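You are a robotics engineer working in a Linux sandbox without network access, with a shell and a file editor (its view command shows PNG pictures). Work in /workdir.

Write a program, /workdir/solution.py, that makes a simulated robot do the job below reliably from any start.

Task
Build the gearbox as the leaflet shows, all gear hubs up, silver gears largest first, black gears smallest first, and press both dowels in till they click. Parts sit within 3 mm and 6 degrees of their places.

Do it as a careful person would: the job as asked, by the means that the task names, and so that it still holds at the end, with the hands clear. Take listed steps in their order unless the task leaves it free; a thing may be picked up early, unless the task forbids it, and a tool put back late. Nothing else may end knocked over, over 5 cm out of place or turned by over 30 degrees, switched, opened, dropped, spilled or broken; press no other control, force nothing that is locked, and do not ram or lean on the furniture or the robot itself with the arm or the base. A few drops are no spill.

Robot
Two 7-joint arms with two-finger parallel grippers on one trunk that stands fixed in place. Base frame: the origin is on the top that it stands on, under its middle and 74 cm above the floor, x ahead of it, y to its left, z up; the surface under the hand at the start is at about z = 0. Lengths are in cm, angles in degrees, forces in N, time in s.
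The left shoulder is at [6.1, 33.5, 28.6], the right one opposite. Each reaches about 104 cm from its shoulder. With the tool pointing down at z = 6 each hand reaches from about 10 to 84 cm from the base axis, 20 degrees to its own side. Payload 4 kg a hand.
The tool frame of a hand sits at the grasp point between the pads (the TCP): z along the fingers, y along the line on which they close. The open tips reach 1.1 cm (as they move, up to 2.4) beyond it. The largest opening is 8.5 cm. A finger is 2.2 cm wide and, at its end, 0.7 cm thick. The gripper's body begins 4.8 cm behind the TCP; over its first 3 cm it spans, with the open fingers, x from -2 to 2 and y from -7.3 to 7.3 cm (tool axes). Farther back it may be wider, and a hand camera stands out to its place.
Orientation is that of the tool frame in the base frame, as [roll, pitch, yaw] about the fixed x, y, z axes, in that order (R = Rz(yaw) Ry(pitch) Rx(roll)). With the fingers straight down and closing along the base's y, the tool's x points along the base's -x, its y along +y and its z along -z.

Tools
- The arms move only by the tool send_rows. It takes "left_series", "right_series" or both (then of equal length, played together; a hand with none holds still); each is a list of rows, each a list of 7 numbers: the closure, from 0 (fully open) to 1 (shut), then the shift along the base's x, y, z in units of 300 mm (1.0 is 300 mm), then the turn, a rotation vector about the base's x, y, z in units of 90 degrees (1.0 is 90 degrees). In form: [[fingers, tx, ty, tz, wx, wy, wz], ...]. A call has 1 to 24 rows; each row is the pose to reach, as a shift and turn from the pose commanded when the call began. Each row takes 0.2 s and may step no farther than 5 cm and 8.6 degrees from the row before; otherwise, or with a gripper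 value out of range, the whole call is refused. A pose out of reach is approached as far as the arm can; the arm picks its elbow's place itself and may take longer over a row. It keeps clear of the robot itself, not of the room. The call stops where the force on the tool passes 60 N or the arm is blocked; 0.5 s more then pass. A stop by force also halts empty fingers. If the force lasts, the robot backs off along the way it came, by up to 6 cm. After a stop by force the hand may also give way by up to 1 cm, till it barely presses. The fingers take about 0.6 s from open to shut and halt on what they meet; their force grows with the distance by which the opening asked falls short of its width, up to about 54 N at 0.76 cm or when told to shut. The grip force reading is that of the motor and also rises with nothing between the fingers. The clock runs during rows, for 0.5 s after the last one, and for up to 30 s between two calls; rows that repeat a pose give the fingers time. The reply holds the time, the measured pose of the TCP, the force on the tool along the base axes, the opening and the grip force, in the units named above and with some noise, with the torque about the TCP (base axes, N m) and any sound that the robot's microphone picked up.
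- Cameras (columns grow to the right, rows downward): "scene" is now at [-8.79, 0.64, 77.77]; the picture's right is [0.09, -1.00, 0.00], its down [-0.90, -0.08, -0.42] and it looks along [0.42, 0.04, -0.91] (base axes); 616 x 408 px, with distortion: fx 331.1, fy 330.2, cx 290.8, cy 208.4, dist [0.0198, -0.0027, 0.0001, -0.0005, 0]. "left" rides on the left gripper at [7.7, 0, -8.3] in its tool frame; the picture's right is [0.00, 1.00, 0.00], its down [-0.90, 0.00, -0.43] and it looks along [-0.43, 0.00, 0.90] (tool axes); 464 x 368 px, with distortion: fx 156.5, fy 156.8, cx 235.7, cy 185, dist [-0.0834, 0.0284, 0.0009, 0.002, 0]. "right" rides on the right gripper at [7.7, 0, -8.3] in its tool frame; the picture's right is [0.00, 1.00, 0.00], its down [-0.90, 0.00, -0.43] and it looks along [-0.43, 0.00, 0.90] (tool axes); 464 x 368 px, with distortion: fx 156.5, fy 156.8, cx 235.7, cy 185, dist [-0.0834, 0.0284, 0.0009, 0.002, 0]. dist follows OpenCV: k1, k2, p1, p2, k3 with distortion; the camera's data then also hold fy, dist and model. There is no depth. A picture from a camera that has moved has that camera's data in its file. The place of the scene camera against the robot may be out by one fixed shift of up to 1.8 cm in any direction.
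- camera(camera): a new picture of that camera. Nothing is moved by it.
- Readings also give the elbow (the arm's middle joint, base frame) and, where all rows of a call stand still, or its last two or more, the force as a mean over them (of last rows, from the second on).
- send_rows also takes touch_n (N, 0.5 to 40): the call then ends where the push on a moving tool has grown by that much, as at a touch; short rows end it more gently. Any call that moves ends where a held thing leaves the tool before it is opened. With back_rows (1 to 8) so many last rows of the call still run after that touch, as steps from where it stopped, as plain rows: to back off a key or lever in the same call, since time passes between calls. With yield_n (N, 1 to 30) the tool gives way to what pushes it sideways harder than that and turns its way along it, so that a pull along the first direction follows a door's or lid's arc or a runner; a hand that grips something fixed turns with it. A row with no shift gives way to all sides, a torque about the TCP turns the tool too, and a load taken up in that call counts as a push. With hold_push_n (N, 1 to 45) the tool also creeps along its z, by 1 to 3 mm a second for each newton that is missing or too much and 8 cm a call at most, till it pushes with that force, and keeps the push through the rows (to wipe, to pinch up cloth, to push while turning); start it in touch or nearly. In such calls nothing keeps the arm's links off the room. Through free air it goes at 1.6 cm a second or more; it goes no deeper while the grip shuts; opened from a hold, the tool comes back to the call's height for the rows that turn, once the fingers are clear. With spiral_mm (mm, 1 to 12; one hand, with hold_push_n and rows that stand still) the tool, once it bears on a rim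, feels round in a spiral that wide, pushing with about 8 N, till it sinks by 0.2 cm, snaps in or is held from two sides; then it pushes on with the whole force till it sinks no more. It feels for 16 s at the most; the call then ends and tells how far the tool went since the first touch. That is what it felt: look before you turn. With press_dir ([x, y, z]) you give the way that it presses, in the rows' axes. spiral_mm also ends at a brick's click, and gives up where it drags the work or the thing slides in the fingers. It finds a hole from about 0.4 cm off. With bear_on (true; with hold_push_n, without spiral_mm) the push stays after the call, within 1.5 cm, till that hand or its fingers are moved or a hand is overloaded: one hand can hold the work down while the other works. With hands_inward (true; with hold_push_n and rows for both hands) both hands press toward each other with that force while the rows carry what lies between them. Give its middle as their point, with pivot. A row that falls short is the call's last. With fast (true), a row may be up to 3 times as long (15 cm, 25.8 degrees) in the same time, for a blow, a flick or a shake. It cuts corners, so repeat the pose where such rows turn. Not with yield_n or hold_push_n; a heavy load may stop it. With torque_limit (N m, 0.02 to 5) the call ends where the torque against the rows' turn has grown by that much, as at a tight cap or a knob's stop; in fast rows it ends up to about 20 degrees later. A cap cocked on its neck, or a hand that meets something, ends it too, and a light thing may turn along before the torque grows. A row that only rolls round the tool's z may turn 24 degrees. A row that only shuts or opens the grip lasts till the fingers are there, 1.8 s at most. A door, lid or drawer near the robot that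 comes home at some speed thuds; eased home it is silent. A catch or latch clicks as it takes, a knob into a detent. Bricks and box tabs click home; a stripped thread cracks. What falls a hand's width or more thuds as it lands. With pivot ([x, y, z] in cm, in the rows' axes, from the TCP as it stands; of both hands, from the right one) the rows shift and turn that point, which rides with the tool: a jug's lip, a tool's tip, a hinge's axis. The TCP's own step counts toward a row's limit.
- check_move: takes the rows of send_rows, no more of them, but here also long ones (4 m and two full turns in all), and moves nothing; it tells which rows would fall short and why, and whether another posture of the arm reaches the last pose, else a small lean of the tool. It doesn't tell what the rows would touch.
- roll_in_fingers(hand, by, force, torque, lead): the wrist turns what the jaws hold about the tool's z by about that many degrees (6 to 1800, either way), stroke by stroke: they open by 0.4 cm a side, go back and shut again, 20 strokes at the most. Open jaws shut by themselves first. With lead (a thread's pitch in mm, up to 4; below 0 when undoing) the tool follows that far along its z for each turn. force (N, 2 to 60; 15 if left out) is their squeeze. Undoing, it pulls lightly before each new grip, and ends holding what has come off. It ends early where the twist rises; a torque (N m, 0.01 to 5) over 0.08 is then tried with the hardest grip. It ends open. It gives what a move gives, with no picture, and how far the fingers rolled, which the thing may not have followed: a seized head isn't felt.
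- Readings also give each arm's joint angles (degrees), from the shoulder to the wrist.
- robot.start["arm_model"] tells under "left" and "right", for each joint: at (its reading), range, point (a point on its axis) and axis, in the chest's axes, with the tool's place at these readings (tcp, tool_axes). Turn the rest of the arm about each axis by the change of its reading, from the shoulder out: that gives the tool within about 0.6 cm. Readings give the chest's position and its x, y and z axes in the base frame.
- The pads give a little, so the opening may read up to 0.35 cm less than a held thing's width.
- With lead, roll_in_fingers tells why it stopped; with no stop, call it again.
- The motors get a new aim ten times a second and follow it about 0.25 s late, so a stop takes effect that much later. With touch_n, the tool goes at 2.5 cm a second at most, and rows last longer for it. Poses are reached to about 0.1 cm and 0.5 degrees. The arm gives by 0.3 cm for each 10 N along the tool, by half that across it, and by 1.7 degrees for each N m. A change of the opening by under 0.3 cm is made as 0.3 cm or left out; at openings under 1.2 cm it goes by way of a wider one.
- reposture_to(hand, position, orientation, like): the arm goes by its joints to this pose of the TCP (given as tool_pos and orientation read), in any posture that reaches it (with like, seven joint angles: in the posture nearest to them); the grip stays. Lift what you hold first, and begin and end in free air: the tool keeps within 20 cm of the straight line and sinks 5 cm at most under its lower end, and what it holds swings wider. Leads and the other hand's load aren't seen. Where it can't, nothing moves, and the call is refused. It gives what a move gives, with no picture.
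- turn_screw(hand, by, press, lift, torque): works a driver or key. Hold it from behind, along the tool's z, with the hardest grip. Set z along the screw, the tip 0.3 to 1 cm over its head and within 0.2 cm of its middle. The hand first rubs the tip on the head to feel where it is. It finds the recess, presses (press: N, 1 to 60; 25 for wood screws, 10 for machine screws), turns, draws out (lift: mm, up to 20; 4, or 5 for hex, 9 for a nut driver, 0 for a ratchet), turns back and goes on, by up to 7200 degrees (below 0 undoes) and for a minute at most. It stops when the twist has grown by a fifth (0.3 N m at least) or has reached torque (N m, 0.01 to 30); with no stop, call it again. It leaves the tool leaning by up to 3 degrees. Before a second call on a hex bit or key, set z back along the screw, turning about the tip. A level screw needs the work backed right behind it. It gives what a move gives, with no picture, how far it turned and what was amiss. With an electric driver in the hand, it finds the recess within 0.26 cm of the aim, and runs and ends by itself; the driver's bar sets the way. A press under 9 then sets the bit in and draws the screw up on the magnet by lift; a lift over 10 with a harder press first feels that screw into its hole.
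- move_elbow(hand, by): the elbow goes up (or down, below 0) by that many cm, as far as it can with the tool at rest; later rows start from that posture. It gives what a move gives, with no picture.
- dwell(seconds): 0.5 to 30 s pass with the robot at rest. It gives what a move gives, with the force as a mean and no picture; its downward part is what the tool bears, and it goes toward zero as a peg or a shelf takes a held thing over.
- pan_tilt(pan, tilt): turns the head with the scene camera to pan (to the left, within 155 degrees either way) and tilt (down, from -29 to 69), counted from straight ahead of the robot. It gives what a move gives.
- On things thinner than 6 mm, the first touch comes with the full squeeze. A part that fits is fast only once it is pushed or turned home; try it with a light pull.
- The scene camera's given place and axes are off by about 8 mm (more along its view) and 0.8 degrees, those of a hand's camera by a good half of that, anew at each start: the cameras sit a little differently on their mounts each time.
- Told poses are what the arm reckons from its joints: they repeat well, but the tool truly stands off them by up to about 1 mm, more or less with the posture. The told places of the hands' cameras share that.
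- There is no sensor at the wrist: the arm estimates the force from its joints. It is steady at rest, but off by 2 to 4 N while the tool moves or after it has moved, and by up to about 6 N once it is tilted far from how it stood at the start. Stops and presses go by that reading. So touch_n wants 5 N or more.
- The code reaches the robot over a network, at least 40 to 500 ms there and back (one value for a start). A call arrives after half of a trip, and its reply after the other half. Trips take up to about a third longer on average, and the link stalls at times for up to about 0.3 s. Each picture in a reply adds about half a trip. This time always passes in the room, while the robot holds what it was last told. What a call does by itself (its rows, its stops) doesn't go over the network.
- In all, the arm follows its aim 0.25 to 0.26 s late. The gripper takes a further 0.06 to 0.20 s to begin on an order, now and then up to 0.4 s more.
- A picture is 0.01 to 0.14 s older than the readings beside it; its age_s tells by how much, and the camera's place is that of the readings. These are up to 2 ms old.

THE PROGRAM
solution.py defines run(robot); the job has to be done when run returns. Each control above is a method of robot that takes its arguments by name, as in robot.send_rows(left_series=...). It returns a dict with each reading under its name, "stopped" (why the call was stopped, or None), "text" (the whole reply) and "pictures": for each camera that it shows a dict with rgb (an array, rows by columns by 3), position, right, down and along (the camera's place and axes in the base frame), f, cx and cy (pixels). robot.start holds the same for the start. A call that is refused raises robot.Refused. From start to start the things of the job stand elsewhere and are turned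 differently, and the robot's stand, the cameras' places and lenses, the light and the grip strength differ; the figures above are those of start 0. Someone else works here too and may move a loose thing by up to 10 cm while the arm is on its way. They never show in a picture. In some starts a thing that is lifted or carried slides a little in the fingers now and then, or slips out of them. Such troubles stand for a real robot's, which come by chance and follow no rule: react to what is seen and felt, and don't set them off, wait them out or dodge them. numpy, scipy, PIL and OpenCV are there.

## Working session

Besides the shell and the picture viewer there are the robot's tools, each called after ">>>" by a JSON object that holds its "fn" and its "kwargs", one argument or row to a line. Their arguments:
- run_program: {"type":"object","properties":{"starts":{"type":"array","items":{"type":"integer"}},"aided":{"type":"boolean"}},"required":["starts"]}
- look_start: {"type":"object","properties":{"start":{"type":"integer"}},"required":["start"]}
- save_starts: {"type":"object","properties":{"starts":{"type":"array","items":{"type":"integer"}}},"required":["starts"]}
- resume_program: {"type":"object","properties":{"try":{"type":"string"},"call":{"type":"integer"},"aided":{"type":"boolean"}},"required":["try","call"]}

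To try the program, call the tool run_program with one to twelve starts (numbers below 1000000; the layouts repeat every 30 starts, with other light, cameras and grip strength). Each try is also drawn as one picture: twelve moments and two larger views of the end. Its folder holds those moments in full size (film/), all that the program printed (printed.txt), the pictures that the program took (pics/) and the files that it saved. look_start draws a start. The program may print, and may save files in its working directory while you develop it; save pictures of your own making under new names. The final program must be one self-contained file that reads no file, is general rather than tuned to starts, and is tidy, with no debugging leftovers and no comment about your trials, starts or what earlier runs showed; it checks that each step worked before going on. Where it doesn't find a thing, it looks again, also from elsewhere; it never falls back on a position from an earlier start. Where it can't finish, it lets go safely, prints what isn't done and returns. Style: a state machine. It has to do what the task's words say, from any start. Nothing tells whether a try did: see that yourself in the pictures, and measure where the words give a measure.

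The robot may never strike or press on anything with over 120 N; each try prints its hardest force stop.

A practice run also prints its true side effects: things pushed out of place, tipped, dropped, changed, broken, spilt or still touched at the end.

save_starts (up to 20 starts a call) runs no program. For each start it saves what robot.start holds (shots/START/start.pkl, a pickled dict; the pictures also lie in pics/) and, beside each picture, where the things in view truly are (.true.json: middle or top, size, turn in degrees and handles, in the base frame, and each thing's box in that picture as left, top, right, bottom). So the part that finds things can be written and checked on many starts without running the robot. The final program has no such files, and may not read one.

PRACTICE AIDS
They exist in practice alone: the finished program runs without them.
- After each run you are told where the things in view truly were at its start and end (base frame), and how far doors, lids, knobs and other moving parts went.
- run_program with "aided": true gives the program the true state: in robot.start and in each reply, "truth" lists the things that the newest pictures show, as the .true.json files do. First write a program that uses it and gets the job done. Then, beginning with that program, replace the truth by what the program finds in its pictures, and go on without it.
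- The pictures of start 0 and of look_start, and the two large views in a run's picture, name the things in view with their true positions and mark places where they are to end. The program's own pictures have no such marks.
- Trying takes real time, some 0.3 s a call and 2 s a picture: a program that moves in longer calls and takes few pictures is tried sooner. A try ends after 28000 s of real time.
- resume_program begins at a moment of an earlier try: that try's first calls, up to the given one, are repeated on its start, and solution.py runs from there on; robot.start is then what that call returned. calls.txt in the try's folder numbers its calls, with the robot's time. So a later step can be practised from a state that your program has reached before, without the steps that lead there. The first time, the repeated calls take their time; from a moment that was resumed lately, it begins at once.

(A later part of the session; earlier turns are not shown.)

```bash
cd /workdir && cat src/e_room.py
```

```text
# ---------------------------------------------------------------- the table

CELL, CORNER = 0.2, np.array([-12.0, -80.0])
GRID = lattice(CORNER[0] + CELL * np.arange(480), CORNER[1] + CELL * np.arange(800), [0]).reshape(480, 800, 3)
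TALL = 27.0
# Brightness, red over green and green over blue (as logarithms, balanced on the mat), and how much these vary.
TINTS = {"silver": ((-0.7, 0.0, 0.07), (0.45, 0.06, 0.08)), "black": ((-1.65, -0.03, 0.05), (0.55, 0.07, 0.12)),
         "brass": ((-1.1, 0.25, 0.75), (0.4, 0.12, 0.2)), "orange": ((-0.95, 0.45, 0.24), (0.35, 0.16, 0.15))}
# The side of an upright shaft mirrors the table, which shifts its tint by so much.
MIRRORING = {"silver": (-0.7, 0.05, 0.19), "black": (-0.45, -0.05, 0.05), "brass": (-0.75, -0.05, 0.28)}


def cells(points):
    index = np.round((points[..., :2] - CORNER) / CELL).astype(int)
    return np.clip(index[..., 0], 0, GRID.shape[0] - 1), np.clip(index[..., 1], 0, GRID.shape[1] - 1)


def footprint(frame, outline):
    corners = frame.to_base([(x, y, 0) for x, y, *_ in outline])
    drawn = np.round((corners[:, :2] - CORNER)[:, ::-1] / CELL * 16).astype(np.int32)
    return cv2.fillPoly(np.zeros(GRID.shape[:2], np.uint8), [drawn], 1, shift=4)


def disc(radius):
    reach = np.arange(-round(radius / CELL), round(radius / CELL) + 1) * CELL
    return (np.hypot(*np.meshgrid(reach, reach)) < radius + CELL / 2).astype(np.uint8)


def rectangle(length, width):
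    return [(x * length / 2, y * width / 2) for x, y in ((-1, -1), (1, -1), (1, 1), (-1, 1))]


def section(views, z, images=None):
    """For each cell at this height, the least that any picture shows: of unlikeness to the mat, or of the images."""
    least = np.full(GRID.shape[:2], 9, np.float32)
    for view, image in zip(views, images or [view.oddness for view in views]):
        near = np.linalg.norm(GRID + UP * z - view.position, axis=-1) < 48
        points = GRID[near] + UP * z
        values = view.sample(image, view.project(points))
        least[near] = np.minimum(least[near], np.where(view.beside_hand(points), values, 9))
    return least


def changes(views, earlier):
    """The cells at the height of the case over which something has come since the earlier pictures."""
    pairs = [(view, old) for view in views for old in earlier
             if np.linalg.norm(view.position - old.position) < 0.3 and np.abs(view.axes - old.axes).max() < 0.01]
    images = []
    for view, old in pairs:
        new, before = (np.log(each.colour + 0.05) for each in (view, old))
        beyond = np.maximum(new - cv2.dilate(before, np.ones((3, 3))), cv2.erode(before, np.ones((3, 3))) - new)
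        images.append(cv2.dilate(cv2.blur(beyond.max(2), (3, 3)), np.ones((5, 5))))
    return np.any([section([view for view, _ in pairs], z, images) > 0.08 for z in (3.5, 4.5, 5.5, 6.5)], 0)


def find_rack(views):
    """The wooden rack's frame, or None."""
    solid = cv2.resize((section(views, RACK_SIZE[2]) > 0.4).astype(np.float32), None, fx=0.5, fy=0.5,
                       interpolation=cv2.INTER_AREA)
    around = lattice(*[np.arange(-32, 33) * 2 * CELL] * 2, [0]).reshape(65, 65, 3)
    best = (0.6, None)
    for yaw in range(0, 180, 2):
        outside = (np.abs(around @ rot_z(yaw))[..., :2] - np.array(RACK_SIZE[:2]) / 2).max(-1)
        inner, outer = (-1.2 < outside) & (outside < 0), (0 < outside) & (outside < 1.2)
        match = cv2.matchTemplate(solid, (inner / inner.sum() - outer / outer.sum()).astype(np.float32), cv2.TM_CCORR)
        _, score, _, (column, row) = cv2.minMaxLoc(match)
        if score > best[0]:
            best = score, Frame(GRID[2 * (row + 32), 2 * (column + 32)] + (CELL / 2, CELL / 2, 0), yaw)
    return best[1]


def face_points(part, eye):
    """Points on the part at which the eye sees its own colour."""
    kind = part.kind
    if kind.form == "shaft" or kind.form == "dowel" and abs(part.axis[2]) < 0.8:
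        return np.array([part.at(height) for height in np.linspace(0.2, 0.95, 12) * kind.length])
    radii = (0.48,) if kind.is_rod else (0.95, max(kind.radius - 0.5, 1.1))
    height = kind.discs[0][1] * ((eye - part.middle) @ part.axis > 0)
    face = np.concatenate([circle(radius, height) for radius in radii])
    return part.foot + face @ np.array([*part.across(UP), part.axis])


def tone(part, view, shifts=np.zeros(3)):
    """The logarithm of the colour that a picture shows at the part's place, or at each of some shifted places."""
    points = face_points(part, view.position - shifts.reshape(-1, 3).mean(0)) + shifts[..., None, :]
    return np.log(np.median(view.sample(view.colour, view.project(points)), -2) + 0.02)


def off_tone(part, tones):
    """How far tones are from that of the part's kind; 0 where they may well be that."""
    due, spread = TINTS[part.kind.colour]
    off = tones @ np.array([(1 / 3, 1, 0), (1 / 3, -1, 1), (1 / 3, 0, -1)]) - due
    if part.kind.form == "shaft":
        off -= np.array(MIRRORING[part.kind.colour]) * part.axis[2] ** 2
    return np.linalg.norm(np.maximum(np.abs(off) - spread, 0) / (0.6, 0.15, 0.15), axis=-1)


def off_colour(part, views):
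    return float(off_tone(part, np.median([tone(part, view) for view in views], 0)))


def mat_showing(part, views):
    """The share of the part's place at which some picture shows the bare mat."""
    points = face_points(part, part.middle + 50 * UP)
    return float(np.any([(view.sample(view.oddness, view.project(points)) < 0.27) & ~view.behind_hand(points)
                         for view in views], 0).mean())


def freedoms_of(part, by, propped=False):
    """The ways in which a part at rest may be off its guessed place; one that is propped up may also be aslant."""
    on_end, angle = abs(part.axis[2]) > 0.97, 40 / part.kind.length + 2
    if propped:
        return on_table(by / 2) + [slide(UP, 0.4)] + [swivel(axis, min(angle, 15)) for axis in part.across(UP)]
    return on_table(by) + ([] if on_end else [swivel(UP, angle)])


def nearest_views(views, part, floor, count):
    """The nearest of the pictures that show all of a part, and of those first the ones with nothing in front of it."""
    points = np.array([part.at(share * part.kind.length) for share in (0.1, 0.5, 0.9)])
    showing = [view for view in views if view.beside_hand(points).all()]
    return sorted(showing, key=lambda view: np.linalg.norm(view.position - part.middle)
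                  + 15 * floor.hides(points, view.position).sum())[:count]


def attitudes(kind, aslant):
    """The axes that a part can have when it rests level, or when it leans on something."""
    step = min(math.degrees(0.4 / max(kind.length / 2, kind.radius)), 15) * (1 + aslant)
    tilts = np.arange(step, 180 - step / 2, step) if aslant else [0, 180] + [90 - kind.lying_slope] * kind.is_rod
    axes = [(rot_z(yaw) @ rot_y(tilt))[:, 2] for tilt in tilts
            for yaw in np.linspace(0, 360, 1 + round(360 / step * math.sin(math.radians(tilt))), endpoint=False)]
    return [axis for axis in axes if not kind.is_even or axis @ (0, 1e-3, 1) >= 0]


def oddity(part):
    """A cost for an attitude in which a part is seldom found."""
    return (0.15 if part.kind.form == "dowel" else 0.06 * (part.kind.length > 8)) * part.axis[2] ** 2


class Room:
    """What stands where on the table, as a survey has shown it and as the work has changed it since."""

    def __init__(self, views, case, fitted):
        self.views, self.case, self.fitted = views, case, fitted
        self.rack = find_rack(views)
        low, middle, self.high = ((section(views, z) > 0.27).astype(np.uint8) for z in (1.0, 1.9, 8.0))
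        self.solid = low | middle
        self.built = self.fixed = self.known_heights()
        self.loose = []

    def known_heights(self):
        """The heights of the case, the rack and the robot's own stand."""
        case, rim = self.case, footprint(self.case, RIM)
        layers = [(footprint(case, PLATE), PLATE_Z), (rim, SEAT_Z),
                  (cv2.morphologyEx(rim, cv2.MORPH_GRADIENT, disc(0.25)), RIM_Z),
                  (rim & (np.abs(case.to_local(GRID)[..., 1] - 7.2) < 0.3), RIM_Z)]
        layers += [(footprint(case, circle(0.68) + (*middle, 0)), z) for places, z in ((BOLTS, 1.4), (LUGS, RIM_Z))
                   for middle in places]
        layers += [(footprint(case, circle(1.04) + (*PLACES[name], 0)), BOSS_Z) for name in ("near boss", "far boss")]
        layers += [(footprint(Frame(np.array([6.0, y, 0]), 0), circle(4.8)), TALL) for y in (-33, 33)]
        layers.append((footprint(Frame(np.array([-3.0, 0, 0]), 0), rectangle(14, 7)), TALL))
        if self.rack:
            layers.append((footprint(self.rack, rectangle(*RACK_SIZE[:2])), RACK_SIZE[2]))
        heights = np.max([mask * z for mask, z in layers], 0).astype(np.float32)
        for hole in self.holes():
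            heights[footprint(Frame(hole, 0), circle(0.9)) > 0] = hole[2]
        return heights

    def holes(self):
        """The bottoms of the rack's holes."""
        return [self.rack.to_base((x, 0, 0.7)) for x in (-8, -3, 3, 8) if self.rack]

    def unexplained(self, margin=0.4):
        """The cells that are not mat, case, rack or a known part: of bulky things, of tall ones near them, and all."""
        known = self.heights(floor=self.built).bare
        rest = self.solid & ~cv2.dilate(((known > 0) & (known < TALL)).astype(np.uint8), disc(margin))
        bulky = cv2.morphologyEx(rest, cv2.MORPH_OPEN, np.ones((25, 25), np.uint8))
        tall = cv2.morphologyEx(rest & self.high, cv2.MORPH_OPEN, disc(1.2)) & cv2.dilate(bulky, disc(7))
        rest = cv2.morphologyEx(rest, cv2.MORPH_OPEN, np.ones((2, 2), np.uint8))
        return cv2.dilate(bulky, disc(0.4)), cv2.dilate(tall, disc(1.0)), rest

    def map_bulk(self):
        """Adds the bulky things to the fixed heights; beyond the case, the leaflet leans back and the rest is tall."""
        behind_arms = (GRID[..., 0] < 14) & (np.abs(GRID[..., 1]) > 15)
        bulky, local = np.any(self.unexplained()[:2], 0) & ~behind_arms, self.case.to_local(GRID)
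        beyond = bulky & (local[..., 0] > 10) & (np.abs(local[..., 1]) < 58)
        leaflet = beyond & beyond[GRID[:, 0, 0] < self.case.origin[0] + 30].any(0) & (np.abs(local[..., 1] - 4) < 32)
        heights = np.where(beyond, TALL, 4.0 * bulky)
        heights[leaflet] = np.minimum(1.8 * CELL * np.cumsum(leaflet, 0), TALL)[leaflet]
        self.fixed = np.maximum(heights, self.built).astype(np.float32)

    def pare_bulk(self):
        """Takes back some of the margin around the bulky things."""
        self.fixed = np.maximum(cv2.erode(self.fixed, disc(0.4)), self.built)

    def ring_guesses(self, kinds):
        """For each round thing on the mat, the ways in which a kind could be lying there and how ill its size fits."""
        bulky, _, rest = self.unexplained()
        rest = cv2.morphologyEx(rest & ~bulky, cv2.MORPH_CLOSE, disc(0.2))
        for outline in cv2.findContours(rest, cv2.RETR_EXTERNAL, cv2.CHAIN_APPROX_SIMPLE)[0]:
            cv2.fillPoly(rest, [outline], 1)
        while True:
            _, radius, _, (column, row) = cv2.minMaxLoc(cv2.distanceTransform(rest, cv2.DIST_L2, 0) * CELL)
            if radius < 1.15:
                return
            cv2.circle(rest, (column, row), round((radius + 0.35) / CELL), 0, -1)
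            yield [(standing(kind, GRID[row, column]), 0.3 * max(abs(radius - 0.1 - kind.radius) - 0.1, 0))
                   for kind in kinds if abs(kind.radius - radius) < 0.8]

    def rod_guesses(self, kinds):
        """The same for the other small things on the mat, and for the rack's holes."""
        bulky, tall, rest = self.unexplained()
        count, labels = cv2.connectedComponents(cv2.morphologyEx(rest & ~bulky & ~tall, cv2.MORPH_CLOSE, disc(0.2)))
        for points in (GRID[labels == label] for label in range(1, count)):
            if len(points) * CELL ** 2 < 0.4:
                continue
            along = np.linalg.svd(points - points.mean(0), full_matrices=False)[2][0]
            reach = (points - points.mean(0)) @ along
            middle, length = points.mean(0) + along * (reach.min() + reach.max()) / 2, np.ptp(reach)
            turns = {"shaft": (0, 180), "dowel": (0, 30, 60, 90, 120, 150)}
            upright = [standing(kind, middle) for kind in kinds if length < 3.2]
            yield ([(lying(kind, middle, heading(along) + by), 0.02 * abs(kind.length - length))
                    for kind in kinds if abs(kind.length - length) < 2.2 for by in turns[kind.form]]
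                   + [(part, min(oddity(part), 0.06)) for part in upright])
        for hole in self.holes():
            yield [(standing(kind, hole), 0.0) for kind in kinds if kind.form == "shaft"]

    def judge(self, guess, floor, propped=False):
        """The guess fitted to the pictures, and how badly it matches them."""
        views = nearest_views(self.views, guess, floor, 5)
        if not views:
            return guess, math.inf
        part, score = fit(guess, views[:3], freedoms_of(guess, 0.8, propped), floor.hides)
        if propped:
            part, score = fit(part, views[:4], freedoms_of(part, 0.8, propped), floor.hides)
        views = nearest_views(self.views, part, floor, 5) or views
        score *= min(sum(not floor.hides(part.middle, view.position) for view in views) / 2.3, 1)
        if part.is_lying_shaft:
            score += 0.6 * np.mean([collar_showing(part, view) for view in views[:3]]) - 0.1
        flaws = 0.22 * off_colour(part, views[:3]) + 0.4 * mat_showing(part, views) + 0.6 * floor.sunk(part)
        return part, flaws - score

    def assign(self, kinds, guessing, distrusted):
        """Decides which of the things seen is which part."""
        things, floor = [], self.heights(floor=self.built)
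        for guesses in guessing({replace(kind, place="") for kind in kinds}):
            best = {}
            for guess, misfit in guesses:
                part, cost = self.judge(guess, floor)
                cost += any(part.is_like(other, within=1.0) for other in distrusted)
                if cost + misfit < best.get(part.kind.name, (None, 0.0))[1]:
                    best[part.kind.name] = part, cost + misfit
            things += [best] * bool(best)
        likeliest = [min(thing.values(), key=lambda option: option[1]) for thing in things]
        things = [thing for thing, (part, cost) in zip(things, likeliest) if not any(
            less < cost and apart(part.middle, rival.middle) < rival.kind.radius + 0.3 for rival, less in likeliest)]
        costs = np.array([[thing.get(kind.name, (None, 0.0))[1] for thing in things] + [0.0] for kind in kinds])
        self.loose += [replace(things[j][kinds[i].name][0], kind=kinds[i])
                       for i, j in zip(*linear_sum_assignment(costs)) if costs[i, j] < -0.2]

    def find_parts(self, kinds, distrusted=()):
        for rods, guessing in ((False, self.ring_guesses), (True, self.rod_guesses)):
            if group := [kind for kind in kinds if kind.is_rod == rods]:
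                self.assign(group, guessing, distrusted)
        self.map_bulk()

    def doubts(self, kind, floor, earlier):
        """For each cell, how unlikely it is to hide a part that does not show as a thing by itself."""
        bulky, tall, rest = self.unexplained(margin=0.2)
        odd = cv2.morphologyEx(rest & ~bulky & ~tall, cv2.MORPH_OPEN, np.ones((2, 2), np.uint8))
        places = [(cv2.dilate(odd, disc(max(kind.length / 3, kind.radius))), 0.0), (tall & ~bulky, 0.1),
                  (self.built == np.float32(PLATE_Z), 0.0), ((floor.bare > 0) & (floor.bare < 3), 0.15)]
        if earlier:
            changed = changes(self.views, earlier) & (self.built > 3)
            changed = cv2.dilate(changed.astype(np.uint8), disc(kind.radius - 0.4))
            places += [(changed & (floor.bare == self.built), 0.0), (changed, 0.1)]
        doubts = np.min([np.where(mask, doubt, math.inf) for mask, doubt in places], 0)
        out_of_reach = (np.abs(GRID[..., :2] - (30, 0)) > (36, 64)).any(-1)
        doubts[out_of_reach | (cv2.erode(self.solid, disc(0.2)) == 0)] = math.inf
        return doubts

    def scan(self, kind, aslant, floor, doubts, highest):
        """The part laid in every way on whatever is at the likely cells, with how ill it matches the pictures there."""
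        every = 1 if kind.form == "dowel" and not aslant else 2
        spots = GRID[::every, ::every][doubts[::every, ::every] < math.inf]
        patches = np.floor(spots / 7) @ (100, 1, 0)
        for here in (spots[patches == patch] for patch in np.unique(patches)):
            views = [view for view in self.views if view.beside_hand(here.mean(0) + UP * 2)]
            views = sorted(views, key=lambda view: np.linalg.norm(view.position - here.mean(0)))[:10]
            for axis in attitudes(kind, aslant):
                shape = Part(kind, -axis * kind.length / 2, axis)
                skin = shape.skin(0.6) * (0.8, 0.8, 1)
                under = cells(here[:, None] + skin)
                middles = here + UP * (floor.bare[under] - skin[:, 2]).max(1, keepdims=True)
                middles = middles[(self.solid[under].mean(1) > 0.6) & (middles[:, 2] + skin[:, 2].min() < highest)
                                  & (np.ptp(floor.bare[under], axis=1) >= 0.3 * aslant)]
                total, count = np.zeros((2, len(middles)))
                for view in views:
                    showing = (count < 3) & view.beside_hand(middles) & ~floor.hides(middles - UP * 0.3, view.position)
                    if showing.any():
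                        lines, is_edge = shape.pattern(view.position - middles[showing].mean(0))
                        lines = lines[:, 1::2] + middles[showing, None, None]
                        total[showing] += (pattern_match(view, shape, lines, is_edge, 0.5 + every / 2)
                                           - 0.22 * off_tone(shape, tone(shape, view, middles[showing])))
                        count += showing
                costs = doubts[cells(middles)] + oddity(shape) - total / (count + 0.3)
                yield from ((costs[i], shape.moved(middles[i])) for i in np.argsort(costs)[:8])

    def suspects(self, kind, earlier=()):
        """Where a part may be that rests on or against something else; with earlier pictures, also in the case."""
        floor = self.heights(floor=self.built)
        doubts = self.doubts(kind, floor, earlier)
        for aslant in (False, True):
            guesses, judged = [], []
            for _, guess in sorted(self.scan(kind, aslant, floor, doubts, 15 if earlier else 3), key=cost_of):
                if len(guesses) < 20 and all(np.linalg.norm(guess.middle - other.middle) > 0.6 for other in guesses):
                    guesses.append(guess)
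                    part, cost = self.judge(guess, floor, floor.props(guess))
                    judged.append((cost + doubts[cells(guess.middle)] + oddity(guess), part))
            judged.sort(key=cost_of)
            distinct = [part for i, (cost, part) in enumerate(judged)
                        if cost < -0.15 and all(apart(part.middle, better.middle) > 1.5 for _, better in judged[:i])]
            yield from distinct[:3]

    def examine(self, guess, views):
        """A suspected part fitted to new, close pictures, and how badly it matches them."""
        self.views = self.views + views
        floor = self.heights(floor=self.built)
        ways = [guess] + [guess.flipped()] * (guess.kind.form == "gear" or guess.is_lying_shaft)
        judged = [(*self.judge(floor.settled(way), floor), 0.0) for way in ways]
        judged += [(*self.judge(way, floor, propped=True), 0.04 if floor.props(guess) else 0.15) for way in ways]
        return min(judged, key=lambda option: option[1] + option[2])[:2]

    def add(self, part):
        self.loose.append(part)
        self.map_bulk()

    def part(self, kind):
        return next((part for part in self.loose if part.kind == kind), None)

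    def pair_off(self, kinds):
        """Of two like parts, gives each the place to which it has the better way."""
        twins = [part for part in self.loose if part.kind in kinds and part.kind.name == kinds[0].name]
        if len(twins) == 2:
            ways = [[exposure(self.case, part.middle, self.seat(other.kind).foot) for other in twins] for part in twins]
            if ways[0][1] + ways[1][0] < ways[0][0] + ways[1][1] - 0.5:
                twins[0].kind, twins[1].kind = twins[1].kind, twins[0].kind

    def uppermost(self, part):
        """The part itself, or the one that lies on it."""
        return next((other for other in self.loose if apart(other.middle, part.middle) < part.kind.radius + 0.3
                     and other.middle[2] > part.middle[2] + 0.7 and other.skin()[:, 2].min() > 0.5), part)

    def confirm(self, part, view):
        """The part's exact place in a close picture, or None where it is not there."""
        floor = self.heights(without=[part.kind], floor=self.built)
        if floor.hides(part.middle, view.position) or view.behind_hand(part.middle):
            return part
        near, far = (fit(part, [view], freedoms_of(part, by), floor.hides) for by in (0.35, 1.0))
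        seen, score = far if far[1] > near[1] + 0.04 else near
        if score - 0.1 * off_colour(seen, [view]) - 0.1 * mat_showing(seen, [view]) > 0.15:
            return seen

    def free_spots(self, arm):
        """Places on the table with room around them, and of those the ones that the arm reaches with ease."""
        places, spots = lattice(range(14, 50, 2), range(-48, 49, 2), [0]), []
        room = self.heights().room(0.1)[cells(places)]
        stretch = np.abs(np.linalg.norm((places - arm.shoulder)[:, :2], axis=1) - 38)
        for i in np.argsort(0.15 * np.maximum(stretch - 10, 0) + 0.01 * stretch - np.minimum(room, 7)):
            if len(spots) < (18 if room[i] > 4.2 else 8) and all(apart(places[i], spot) > 5 for spot in spots):
                spots.append(places[i])
        return spots

    def seat(self, kind, case=None):
        """The part in its place in the case."""
        return Part(kind, (case or self.case).to_base((*PLACES[kind.place], kind.seated)), UP)

    def heights(self, without=(), also=np.zeros((0, 3)), floor=None):
        """The heights of all things but the kinds named, and of some more points."""
        heights = (self.fixed if floor is None else floor).copy()
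        np.maximum.at(heights, cells(also), also[:, 2])
        for part in self.loose + [self.seat(kind) for kind in self.fitted]:
            if part.kind not in without:
                skin = part.skin(0.18)
                np.maximum.at(heights, cells(skin), skin[:, 2])
        return Heights(heights)


class Heights:
    """How high things stand at each place, and so whether a hand is clear of them."""
    MARGINS = (0.2, 0.4, 0.8, 1.6)

    def __init__(self, heights):
        self.bare = heights
        self.grown = [cv2.dilate(heights, disc(margin)) for margin in self.MARGINS]

    def gaps(self, points, level):
        """How far each point could go straight down and still keep that level's margin."""
        below = self.grown[level][cells(points)]
        return points[..., 2] - below - (below > 0) * self.MARGINS[level] * 0.4

    def headroom(self, points, level=0):
        return float(self.gaps(points, level).min())

    def room(self, z):
        """For each cell, how far it is from anything that reaches this height."""
        return cv2.distanceTransform((self.bare < z).astype(np.uint8), cv2.DIST_L2, 5) * CELL

    def hides(self, points, eye):
        """Which points something stands in front of."""
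        ray = points[..., None, :] + unit(eye - points)[..., None, :] * np.arange(0.6, 9, 0.4)[:, None]
        return (self.bare[cells(ray)] > ray[..., 2]).any(-1)

    def props(self, part):
        """Whether a part is aslant, or what it rests on is uneven."""
        skin = part.skin(0.4)
        under = self.bare[cells(skin)]
        return 0.15 < abs(part.axis[2]) < 0.99 or np.ptp(np.where(under < skin[:, 2].max(), under, under.min())) > 0.3

    def settled(self, part):
        """The part resting level on whatever is under it."""
        skin = at_rest(part).skin(0.4)
        under = self.bare[cells(skin[skin[:, 2] < 0.1])]
        return at_rest(part).moved(UP * under[under <= max(under.min(), part.middle[2] - 0.1)].max())

    def sunk(self, part):
        """The share of a part that would be inside other things."""
        skin = part.skin(0.4)
        return float((self.bare[cells(skin)] > skin[:, 2] + 0.3).mean())

    def tightness(self, points):
        """0 with ample room, more the closer the points come to anything, and infinite where they touch."""
        crowded = [(self.gaps(points, level) < 0).sum() for level in range(4)]
        return math.inf if crowded[0] else float(np.sqrt(crowded[1:]) @ (0.6, 0.2, 0.05))
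```

```bash
cd /workdir && cat src/f_plan.py
```

```text
# ---------------------------------------------------------------- planning

YAWS = range(0, 360, 15)
LEANS = (0, 12, -12, 24, -24, 34, -34)
ROLLS = (0, 10, -10, 20, -20, 30, -30)


@dataclass
class Grip:
    """A way for an arm to hold a part: the part in the tool's axes, its width, and the opening for coming at it."""
    arm: Arm
    held: Part
    width: float
    opening: float
    sure: bool              # whether it is known which side of the part is which
    shallow: float = 0.0    # how much deeper the fingers should go if nothing is felt in their way

    @property
    def lean(self):
        """The lean of the hand at which the part stands upright."""
        return heading((-self.held.axis[2], -self.held.axis[0]))

    @property
    def endwise(self):
        return abs(self.held.axis[1]) > 0.5

    @property
    def resting_lean(self):
        """The lean of the hand at which the part could rest on the table, lying or on end."""
        rests = (0, 90, -90) if self.held.kind.is_rod else (180 * (abs(self.lean) > 100),)
        return 0 if self.endwise else min((wrap(self.lean - rest) for rest in rests), key=abs)

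    @property
    def bites(self):
        """Whether the pads reach past enough of a rod's axis."""
        x, _, z = self.held.at(np.arange(0, self.held.kind.length, 0.1)[:, None]).T
        return not self.held.kind.is_rod or ((np.abs(x) < 1.1) & (z < tip_reach(self.width))).sum() > 6

    @property
    def hand(self):
        """Points on the hand with the fingers open and with them shut on the part."""
        return np.concatenate([hand_points(self.opening), hand_points(round(self.width, 1))])

    @property
    def laden(self):
        """Points on the shut hand and on the part in it."""
        return np.concatenate([hand_points(round(self.width, 1)), self.held.skin(0.7)])

    @property
    def part(self):
        return self.held.in_base(self.arm.pose)

    def pose(self, part, axes):
        """The hand's pose with these axes that brings what it holds to the given part's place."""
        return part.middle - axes @ self.held.middle, axes

    def hover(self, part, axes):
        """The pose from which the hand comes down on the part."""
        pose = self.pose(part, axes)
        return raised(pose, 1.6 + part.skin()[:, 2].max() - placed(self.hand, pose)[:, 2].min())


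def pinches(part, cramped=False):
    """Where the fingertips can close on a part: the point, the width, the yaws, leans and rolls, and a cost."""
    kind, up = part.kind, part.axis * np.sign(part.axis[2] + 1e-6)
    yaws = YAWS if abs(part.axis[2]) > 0.97 else (heading(part.axis), heading(-part.axis))
    leans, rolls = (LEANS + (40, -40, 46, -46), ROLLS) if cramped else (LEANS, (0,))
    if not kind.is_rod:
        yield part.at(0.5) - UP * (0.98 - 0.6 * up[2]), 2 * kind.radius, (yaws, leans, [0]), 0.0
        if kind.form == "gear" and part.axis[2] > 0.97:
            yield part.at(1.08), 2 * kind.discs[1][0], (yaws, [0], [0]), 4.0
    elif abs(part.axis[2]) > 0.7:
        top = part.middle + up * kind.length / 2
        yield top - up * (1.6 if kind.form == "shaft" else 0.9), 2 * kind.discs[-1][0], (yaws, leans, [0]), 0.0
    elif kind.form == "shaft":
        for share in (0.45, 0.6, 0.3)[:1 + 2 * cramped]:
            yield (part.at(max(kind.discs[1][1] + 1.45, share * kind.length)) - UP * 0.7, 2 * kind.discs[2][0],
                   (yaws, leans, rolls), abs(share - 0.45) * 10)
    else:
        yield part.at(0.05) - UP * 0.48, 2 * kind.radius, (yaws, leans if cramped else [0], rolls), 0.0
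        yield part.middle - UP * 0.48, 2 * kind.radius, (yaws, leans, rolls), 0.0
        for aside, skew in lattice((0, 0.4, -0.4, 0.75, -0.75), (0, 12, -12, 24, -24)) if cramped else [(0, 0)]:
            across = rot_z(yaws[0] + 90 + skew)[:, 0]
            yield (part.middle - UP * 0.45 + aside * across, float(np.ptp(part.skin(0.2) @ np.cross(UP, across))),
                   ([heading(across)], (0, 6, -6, 12, -12, 20, -20), [0]), 1.0 + 3 * abs(aside) + abs(skew) / 20)


def pinching(arm, part, point, width, axes, play, sidelong=0.0):
    """The grip that has the fingertips at the point, and comes at it with so much play."""
    held = part.in_tool((point - axes @ (sidelong, 0, tip_reach(width)), axes))
    return Grip(arm, held, width, round(width + play, 1), sure=part.kind.form != "gear" or part.is_flat)


def grips(arm, part, heights, cramped):
    """Every way in which the arm can take the part where it is: the cost, the grip and the hand's axes."""
    on_end, by_feel = abs(part.axis[2]) > 0.7, cramped and part.kind.form == "dowel"
    ways = [part] + [part.flipped()] * part.kind.is_even
    play = 0.6 if cramped else 1.4 if part.kind.is_rod else 1.0
    for way in [max(ways, key=lambda way: way.axis[2])] if on_end else ways:
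        for point, width, angles, cost in pinches(way, cramped):
            for yaw, lean, roll in lattice(*angles):
                axes = facing(yaw, lean, roll)
                sidelong = np.interp(abs(lean), (0, 20, 34, 46), (0, 0.5, 0.5, 0.8)) * np.sign(lean)
                tips = point + at_height(axes[:, 2], 0) * 0.48 * (roll != 0)
                grip = pinching(arm, way, tips, width, axes, play, 0.0 if part.kind.is_rod and on_end else sidelong)
                pose = grip.pose(way, axes)
                effort = arm.effort(pose, raised(pose, 6)) + arm.trespass(point)
                if effort == math.inf:
                    continue
                hand = placed(grip.hand, pose)
                lift = max(0.0, 0.11 - heights.headroom(hand))
                grip.shallow = max(lift - 0.18, 0.01) * by_feel
                grip.held = way.in_tool(raised(pose, grip.shallow or lift))
                if (grip.shallow or lift) < 0.4 and grip.bites:
                    awkwardness = (abs(lean) + abs(roll)) / 15 + 4 * lift + heights.tightness(hand + UP * lift)
                    yield cost + effort + awkwardness, grip, axes


def rollings(arm, part, heights):
    """Ways to roll a lying rod into the open under the shut fingertips: the cost, the arm, its pose and its stroke."""
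    along, shares = unit(at_height(part.axis, 0)), np.linspace(0, 1, 5)[:, None, None]
    across, spine = np.cross(UP, along), part.at(np.linspace(0, part.kind.length, 7)[:, None])
    top = part.middle + UP * (part.kind.radius_at(part.kind.length / 2) + tip_reach(0))
    room = heights.room(part.middle[2] - 0.2)
    for by, x, y, yaw in lattice((0.5, -0.5, 0.9, -0.9), (0, 0.5, -0.5, 1, -1), (0, 0.45, -0.45), (90, -90)):
        gain = room[cells(spine + by * across)].min() - room[cells(spine)].min()
        if gain > 0.15 and abs(y + by) < 1:
            pose, stroke = (top + x * along + y * across, facing(heading(along) + yaw)), 2 * by * across
            cost = arm.effort(pose, raised(pose, 6)) + arm.trespass(top) + abs(x) - 3 * gain
            yield cost + 0.1 * heights.tightness(placed(hand_points(0), pose) + shares * stroke), arm, pose, stroke


def seating(grip, seat, heights):
    """The best way to bring the held part to its seat: the cost, the hand's axes, and how far short it has to stop.

    Stopping short costs dearly, since a gear that falls the rest of the way may jump off its shaft.
    """
    best, most = (math.inf, None, 0), {"gear": 2.0, "ring": 1.5, "bearing": 0.6}.get(seat.kind.form, 0.2)
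    if grip.endwise or abs(grip.lean) > 45:
        return best
    points = grip.hand
    off_axis = np.linalg.norm(np.cross(points - grip.held.foot, grip.held.axis), axis=1)
    points = points[(off_axis < 1) | (off_axis > seat.kind.radius * (not seat.kind.is_rod))]
    for yaw in YAWS:
        pose = grip.pose(seat, facing(yaw, grip.lean))
        effort = grip.arm.effort(pose, raised(pose, 16 - seat.foot[2]))
        if effort < math.inf:
            hand = placed(points, pose)
            short = max(0.0, 0.01 - heights.headroom(hand))
            cost = effort + 11 * short ** 2 + heights.tightness(hand + UP * short)
            if short < most and cost < best[0]:
                best = cost, pose[1], short
    return best


def pressing(arm, top, gap, heights):
    """The pose in which the fingertips, this far apart, bear on a point with the most room around the hand."""
    def cost(pose):
        turning = Rotation.from_matrix(pose[1] @ arm.axes.T).magnitude()
        return arm.effort(pose, raised(pose, 6)) + heights.tightness(placed(hand_points(gap), pose)) + 0.5 * turning

    return min(((top + UP * tip_reach(gap), facing(yaw)) for yaw in YAWS), key=cost)


def settings_down(grip, start, seat, spots, heights):
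    """Poses that bring the held part to rest on one of the spots, first those from which it can best be taken again."""
    def retaking(pose):
        return grip.arm.effort(pose) + grip.arm.trespass(pose[0]) + heights.tightness(placed(hand_points(2.6), pose))

    lean, laden, options = np.clip(grip.resting_lean, -46, 46), grip.laden, []
    bulk = np.r_[grip.hand, grip.held.skin(0.7)]
    for spot in spots:
        carrying = exposure(grip.arm.case, start, spot, seat.foot)
        for axes in (facing(yaw, lean) for yaw in YAWS):
            pose = spot - axes @ grip.held.middle, axes
            pose = raised(pose, -placed(laden, pose)[:, 2].min())
            axis = axes @ grip.held.axis
            cost = grip.arm.effort(pose, raised(pose, 8)) + carrying
            if cost < math.inf:
                lies = grip.held.kind.is_rod and abs(axis[2]) < 0.7
                ends = [axis] + [-axis] * grip.held.kind.is_even if lies else [-axes[:, 0], axes[:, 0]]
                cost += min(retaking((at_height(spot - 1.5 * end, 2.7), facing(heading(end)))) for end in ends)
                options.append((cost + heights.tightness(placed(bulk, raised(pose, 0.2))), pose))
    return [pose for cost, pose in sorted(options, key=cost_of) if cost < math.inf]


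def can_hand_over(grip):
    """Whether the other hand can take the part from this grip and have it upright."""
    kind = grip.held.kind
    if kind.is_rod:
        return bool(not grip.endwise and abs(grip.lean - 90) < 22 and grip.held.at(kind.length)[0] < -2.1)
    return kind.form == "gear" and abs(grip.lean) > 150


def meetings(grip, taker, seat, heights):
    """Places for a handover, the best first: the cost, the giver's pose, the taker's grip and its axes."""
    giver, kind, found = grip.arm, grip.held.kind, []
    upright = standing(kind, (0, 0, 0))
    point, width, *_ = list(pinches(upright))[-1]
    taking = pinching(taker, upright, point, width, facing(0), play=3.0 if kind.form == "shaft" else 2.0)
    tipped = 0 if kind.is_rod else 90
    lean = wrap(grip.lean - tipped)
    for x, y, z, aside in lattice(range(14, 43, 7), range(-24, 25, 8), (15, 19, 24), range(-60, 61, 15)):
        yaw = aside - 90 * giver.sign
        giving = np.array([x, y, z]) - facing(yaw, lean) @ grip.held.middle, facing(yaw, lean)
        cost = giver.effort(giving, backed(giving, 5))
        if cost < math.inf:
            part = grip.held.in_base(giving)
            cost += 0.15 * z + 3 * over_case(giver.case, part.middle, margin=4)
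            cost += heights.tightness(placed(grip.hand, giving))
            cost += exposure(giver.case, giver.position, part.middle, seat.foot)
            for axes in (facing(yaw + by, tipped) for by in ((-90, 90) if kind.is_rod else (180,))):
                pose = taking.pose(part, axes)
                total = cost + taker.effort(pose, backed(pose, 5)) + heights.tightness(placed(taking.hand, pose))
                found += [(total, giving, taking, axes)] * bool(total < math.inf)
    return sorted(found, key=cost_of)


def over_case(case, points, margin=0.5):
    local = case.to_local(points)[..., :2]
    return ((local > np.min(PLATE, 0) - margin) & (local < np.max(PLATE, 0) + margin)).all(-1)


def exposure(case, *stops):
    """A cost for carrying a part straight from stop to stop: a little for the length, more for that over the case."""
    legs = zip(stops, stops[1:])
    return sum(apart(a, b) * (0.02 + 0.24 * over_case(case, np.linspace(a, b, 20)).mean()) for a, b in legs)


def route(arm, start, goal, points, heights, loaded=False):
    """The best clear way between two poses, as its cost and its poses; a load is kept low, and beside the case."""
    best, ends = (math.inf, None), (start[0][2], goal[0][2])
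    tipping, usual = abs(start[1][2, 2] - goal[1][2, 2]) > 0.4, min(ends) if loaded else min(max(ends), 20)
    for bulge, haste in lattice((0, 6, -6, 12, -12), (0, 0.3, -0.3) if tipping else (0,)):
        level_way = arm.arc(raised(start, -ends[0]), raised(goal, -ends[1]), bulge, haste, fineness=3)
        swept = np.array([placed(points, pose) for pose in level_way])
        track = np.array([position for position, _ in level_way])
        length = np.linalg.norm(np.diff(track, axis=0), axis=1) @ (1 + 8 * loaded * over_case(arm.case, track[1:]))
        for level, lowest, caution in ((3, usual, 0.0), (1, usual, 3.0), (1, min(ends), 6.0)):
            z = max(0.8 - heights.headroom(swept, level), lowest)
            way = [raised(pose, z) for pose in level_way[::3]]
            climb = sum(max(z - end, 0) for end in ends)
            cost = caution + 0.15 * climb + 0.03 * length + arm.effort(*way[1:], goal)
            if cost < best[0]:
                best = cost, way[:1] + way + way[-1:] + [goal]
    return best
```

```bash
cd /workdir && sed -n 1,270p src/g_job.py
```

```text
# ---------------------------------------------------------------- the job

# Stations of the left hand as x, y, z, yaw and lean; the right hand's are their mirror images.
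PARK = (30, 58, 32, 215, 0)
CASE_LOOKS = [(24, 2, 30, 180, 0), (30, 12, 32, 180, 0), (20, -8, 32, 160, 0)]
TOUR = [(11, 8, 22, 100, 20), (26, 2, 22, 180, 0), (44, 12, 22, 180, 0), (48, 40, 22, 115, 0), (22, 33, 22, 180, 25),
        (30, 52, 22, 215, 0), (10, 58, 22, 260, 25)]
MOST_TRIES = 10
# The costs of a match with close pictures under which a part may well be there, and no other place need be seen.
LIKELY, CERTAIN = -0.25, -0.35
# How deep a part has gone in once it has found its way, and once it stays there by itself.
BITES = {"shaft": (0.4, 1.5), "gear": (0.4, 0.8), "ring": (0.4, 0.8), "bearing": (0.25, 0.35), "dowel": (0.05, 0.25)}
# The push that tight parts get when they seem to be home.
FIRM = {"bearing": 40, "dowel": 48}

State = Enum("State", "SET_UP SURVEY SEARCH CHOOSE ROLL PICK HAND_OVER SET_ASIDE INSERT PRESS RECOVER FINISH END")


class Job:
    """The state machine: each state is a method that returns the next state."""

    def __init__(self, robot):
        self.robot = robot
        self.arms = [Arm(robot, "left"), Arm(robot, "right")]
        self.arms[0].other, self.arms[1].other = self.arms[::-1]
        self.room = None
        self.first_views = []
        self.last_seen = []     # the loose parts as they were before the latest survey
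        self.fitted = []
        self.kind = None        # the part in work,
        self.grip = None        # how it is or will be held,
        self.axes = None        # and the hand's axes for taking it
        self.roll_plan = None
        self.tries = Counter()
        self.slides = Counter()
        self.searches = Counter()   # how often each part has been sought in vain
        self.presses = 0            # how often the part in work has been pressed without being found home
        self.bad_grips = []
        self.bad_meetings = []
        self.dropped = set()    # the names of parts that may have fallen into the case
        self.distrusted = []    # parts that were not where a survey had them

    def run(self):
        state = State.SET_UP
        while state is not State.END:
            try:
                state = getattr(self, state.name.lower())()
            except (Mishap, self.robot.Refused) as trouble:
                print(f"{state.name} {self.kind.name if self.kind else ''}: {trouble}")
                self.tries[self.kind] += 1
                if isinstance(trouble, Dropped) and over_case(self.room.case, self.grip.arm.position, margin=6):
                    self.dropped.add(self.kind.name)
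                state = State.END if state is State.FINISH else State.RECOVER
        undone = [f"{kind.name} ({kind.place})" for kind in KINDS if kind not in self.fitted]
        print("Not fitted: " + ", ".join(undone) if undone else "The gearbox is built.")

    # ---- moving about

    def obstacles(self, other_hand, avoiding=np.zeros((0, 3))):
        return self.room.heights(also=np.r_[avoiding, placed(hand_points(WIDEST), other_hand)])

    def travel(self, arm, goal, avoiding=np.zeros((0, 3))):
        """Moves the hand, with what it holds, to a pose by a clear way."""
        points = self.grip.laden if arm.loaded else hand_points(round(arm.gap, 1))
        way = route(arm, arm.aim, goal, points, self.obstacles(arm.other.pose, avoiding), arm.loaded)[1]
        if way is None:
            raise Mishap(f"no clear way for the {arm.side} arm")
        arm.raise_elbow()
        arm.settle(way)

    def park(self, arm):
        if np.linalg.norm(arm.position - arm.station(*PARK)[0]) > 1:
            self.travel(arm, arm.station(*PARK))

    def look_from(self, arm, pose):
        arm.follow(arm.arc(arm.aim, pose), hold=3)
        return arm.look()

    def tour(self, arm, case):
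        """Pictures from above all that stands on the arm's side of the table; the arm ends parked."""
        arm.rise_to(22)
        arm.grip(0)
        arm.raise_elbow()
        poses = [arm.station(*station) for station in TOUR]
        poses[3:3] = [(case.to_base((x - MOUNT[0], 5 + 21 * arm.sign, 22)), facing(180)) for x in (-5, 9)]
        askew = rot_z((0, 35, -35)[self.searches[self.kind] % 3])
        poses = [(at, askew @ axes if arm.strain((at, askew @ axes)) < 0.9 else axes) for at, axes in poses]
        views = [self.look_from(arm, pose) for pose in poses]
        arm.follow(arm.arc(arm.aim, arm.station(*PARK)))
        return views

    # ---- finding things

    def set_up(self):
        """Finds the case, and from its marks how each hand's camera truly sits."""
        for arm in self.arms:
            arm.shift(UP * (36 - arm.position[2]))
            arm.reposture(arm.station(*PARK))
        views = []
        for arm in self.arms:
            arm.grip(0)
            for station in CASE_LOOKS:
                high = [self.look_from(arm, arm.station(*station))]
                score, case = find_case(high[0])
                if score > 0.08:
                    break
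            else:
                raise Mishap("the case is not in sight")
            close = []
            for z, yaw in ((22, 180), (13, 195), (12, 90), (13, 20), (22, 90)):
                axes = facing(yaw * arm.sign)
                view = self.look_from(arm, (case.to_base((0, 3, z)) - 4 * axes[:, 0], axes))
                (high if z > 20 else close).append(view)
            around = self.tour(arm, case)
            case, correction, _ = calibrate(high, case, np.zeros(6))
            for _ in range(2):
                case, correction, miss = calibrate(high + close + around, case, correction)
            if miss > 0.5:
                raise Mishap(f"the {arm.side} camera's pictures of the case do not agree")
            arm.case, arm.correction = case, correction
            views += high + close + around
        self.first_views = views
        self.map_room(views)
        return State.SEARCH

    def survey(self):
        arms = sorted(self.arms, key=lambda arm: -np.linalg.norm(arm.position - arm.station(*PARK)[0]))
        self.park(arms[1])
        self.map_room([view for arm in arms for view in self.tour(arm, arm.case)])
        return State.SEARCH

    def map_room(self, views):
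        left, right = (arm.case for arm in self.arms)
        self.last_seen = self.room.loose if self.room else []
        self.room = Room(views, Frame((left.origin + right.origin) / 2, (left.yaw + right.yaw) / 2), self.fitted)
        self.room.find_parts([kind for kind in KINDS if kind not in self.fitted], self.distrusted)

    def search(self):
        """Goes to look closely at stray shafts, at a part that has given trouble, and wherever a missing one may be."""
        for part in [part for part in self.room.loose
                     if part.kind == self.kind or part.is_lying_shaft or part.kind.length > 8 and part.is_flat]:
            self.room.loose.remove(part)
            part, cost = self.room.examine(part, self.look_around(part))
            if cost < LIKELY:
                self.room.add(part)
        for kind in self.missing():
            if kind in self.due() or not self.searches[kind]:
                self.seek(kind)
        self.dropped &= {kind.name for kind in self.missing()}
        return State.CHOOSE

    def seek(self, kind):
        """Adds the likeliest candidate for a missing part to the room; failed grips count against a place."""
        candidates = []
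        for guess in self.guesses(kind):
            part, cost = self.room.examine(guess, self.look_around(guess))
            doubt = 0.05 * len(self.failures_at(part))
            if cost < (LIKELY if kind in self.due() else LIKELY - 2 * doubt):
                candidates.append((cost + doubt, part))
                if cost + doubt < CERTAIN:
                    break
        if candidates:
            self.room.add(min(candidates, key=cost_of)[1])
        else:
            self.searches[kind] += 1

    def missing(self):
        return [kind for kind in KINDS if kind not in self.fitted and not self.room.part(kind)]

    def guesses(self, kind):
        """Where a missing part may be."""
        for part in self.last_seen:
            unclaimed = all(np.linalg.norm(part.middle - other.middle) > 0.8 for other in self.room.loose)
            if part.kind.name == kind.name and unclaimed:
                yield replace(part, kind=kind)
        yield from self.room.suspects(kind, self.first_views * (kind.name in self.dropped))

    def look_around(self, part):
        """Close pictures of a part from up to three sides."""
        heights, others = self.room.heights(also=part.skin()), self.room.heights()
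        options = {arm: [] for arm in self.arms}
        for arm in self.arms:
            for yaw in YAWS:
                pose = part.middle + UP * (3 + part.kind.radius + part.kind.length / 2), facing(yaw)
                pose = raised(pose, max(0.0, 1 - heights.headroom(placed(hand_points(0), pose), level=2)))
                eye = placed(MOUNT, pose)
                cost = arm.effort(pose) + 0.2 * pose[0][2] + 5 * others.hides(part.middle, eye)
                options[arm] += [(cost + arm.trespass(pose[0]), yaw, pose)] * bool(cost < math.inf)
        arm = min(self.arms, key=lambda arm: sum(sorted([cost for cost, *_ in options[arm]] + [20] * 12)[:12]))
        chosen = {}
        for _, yaw, pose in sorted(options[arm], key=cost_of):
            if len(chosen) < 3 and all(abs(wrap(yaw - other)) > 70 for other in chosen):
                chosen[yaw] = pose
        self.park(arm.other)
        arm.grip(0)
        views = []
        for pose in sorted(chosen.values(), key=lambda pose: arm.polar(pose)[3]):
            with suppress(Mishap):
                self.travel(arm, pose, avoiding=part.skin())
                views.append(arm.look())
        return views

    # ---- the states of one part

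    def due(self):
        """What is left of the leaflet's first unfinished step."""
        return next((left for step in STEPS if (left := [kind for kind in step if kind not in self.fitted])), [])

    def after(self, grip, heights):
        """What has to follow once the part is held so, and the cost of that."""
        options = [(25 + 3 * self.tries[grip.held.kind] + 0.1 * max(abs(grip.resting_lean) - 40, 0), State.SET_ASIDE)]
        if grip.held.kind in self.due() and grip.sure:
            options.append((seating(grip, self.room.seat(grip.held.kind), heights)[0], State.INSERT))
            options += [(6.0, State.HAND_OVER)] * can_hand_over(grip)
        return min(options, key=cost_of)

    def failures_at(self, part):
        """The grips that have failed on such a part at about this place."""
        return [(arm, axes) for arm, tried, axes in self.bad_grips if part.is_like(tried, within=1.5)]

    def best_grip(self, part, cramped):
        """The grip and the hand's axes for taking a part at the least cost, counting what follows; or None."""
        heights, later, options = self.room.heights(without=[part.kind]), {}, []
        for cost, grip, axes in (option for arm in self.arms for option in grips(arm, part, heights, cramped)):
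            key = grip.arm, grip.endwise or round(grip.lean / 4), grip.width, can_hand_over(grip)
            if key not in later:
                later[key] = self.after(grip, heights)[0]
            failures = sum(arm is grip.arm and axes[:, 1] @ bad[:, 1] > 0.9 for arm, bad in self.failures_at(part))
            options.append((cost + later[key] + 5 * failures, grip, axes))
        heights = self.room.heights()
        for _, grip, axes in sorted(options, key=cost_of):
            if route(grip.arm, grip.arm.station(*PARK), grip.hover(part, axes), hand_points(grip.opening), heights)[1]:
                return grip, axes

    def best_roll(self, part):
        """The arm, pose and stroke for rolling a lying rod, or None."""
        heights = self.room.heights(without=[part.kind])
        rolls = part.kind.is_rod and abs(part.axis[2]) < 0.5
        ways = [way for arm in self.arms if rolls for way in rollings(arm, part, heights)]
        cost, *plan = min(ways, key=cost_of, default=[math.inf])
        return plan if cost < math.inf else None

    def plan_for(self, part):
        """Plans how to take a part, or how to get it free first; gives the state that does so, or None."""
        plan = self.best_grip(part, cramped=False) or not self.failures_at(part) and self.best_grip(part, cramped=True)
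        self.roll_plan = None if plan else self.best_roll(part)
        if self.roll_plan:
            return State.ROLL
        if plan := plan or self.best_grip(part, cramped=True):
            self.grip, self.axes = plan
            return State.PICK

    def choose(self):
        """Takes up a part that is due, or first whatever lies on it; at need the hand goes nearer to bulky things."""
        due = sorted(self.due(), key=lambda kind: kind != self.kind)
        if not due:
            return State.FINISH
        self.room.pair_off(due)
        parts = [self.room.uppermost(part) for part in map(self.room.part, due) if part]
        for _ in range(4):
            for part in parts:
                if state := self.plan_for(part):
                    self.kind = part.kind
                    return state
            self.room.pare_bulk()
        self.kind = due[0]
        self.tries[self.kind] += 1.5
        raise Mishap("no finger room at it" if self.room.part(self.kind) else "it is not in sight")

    def roll(self):
```

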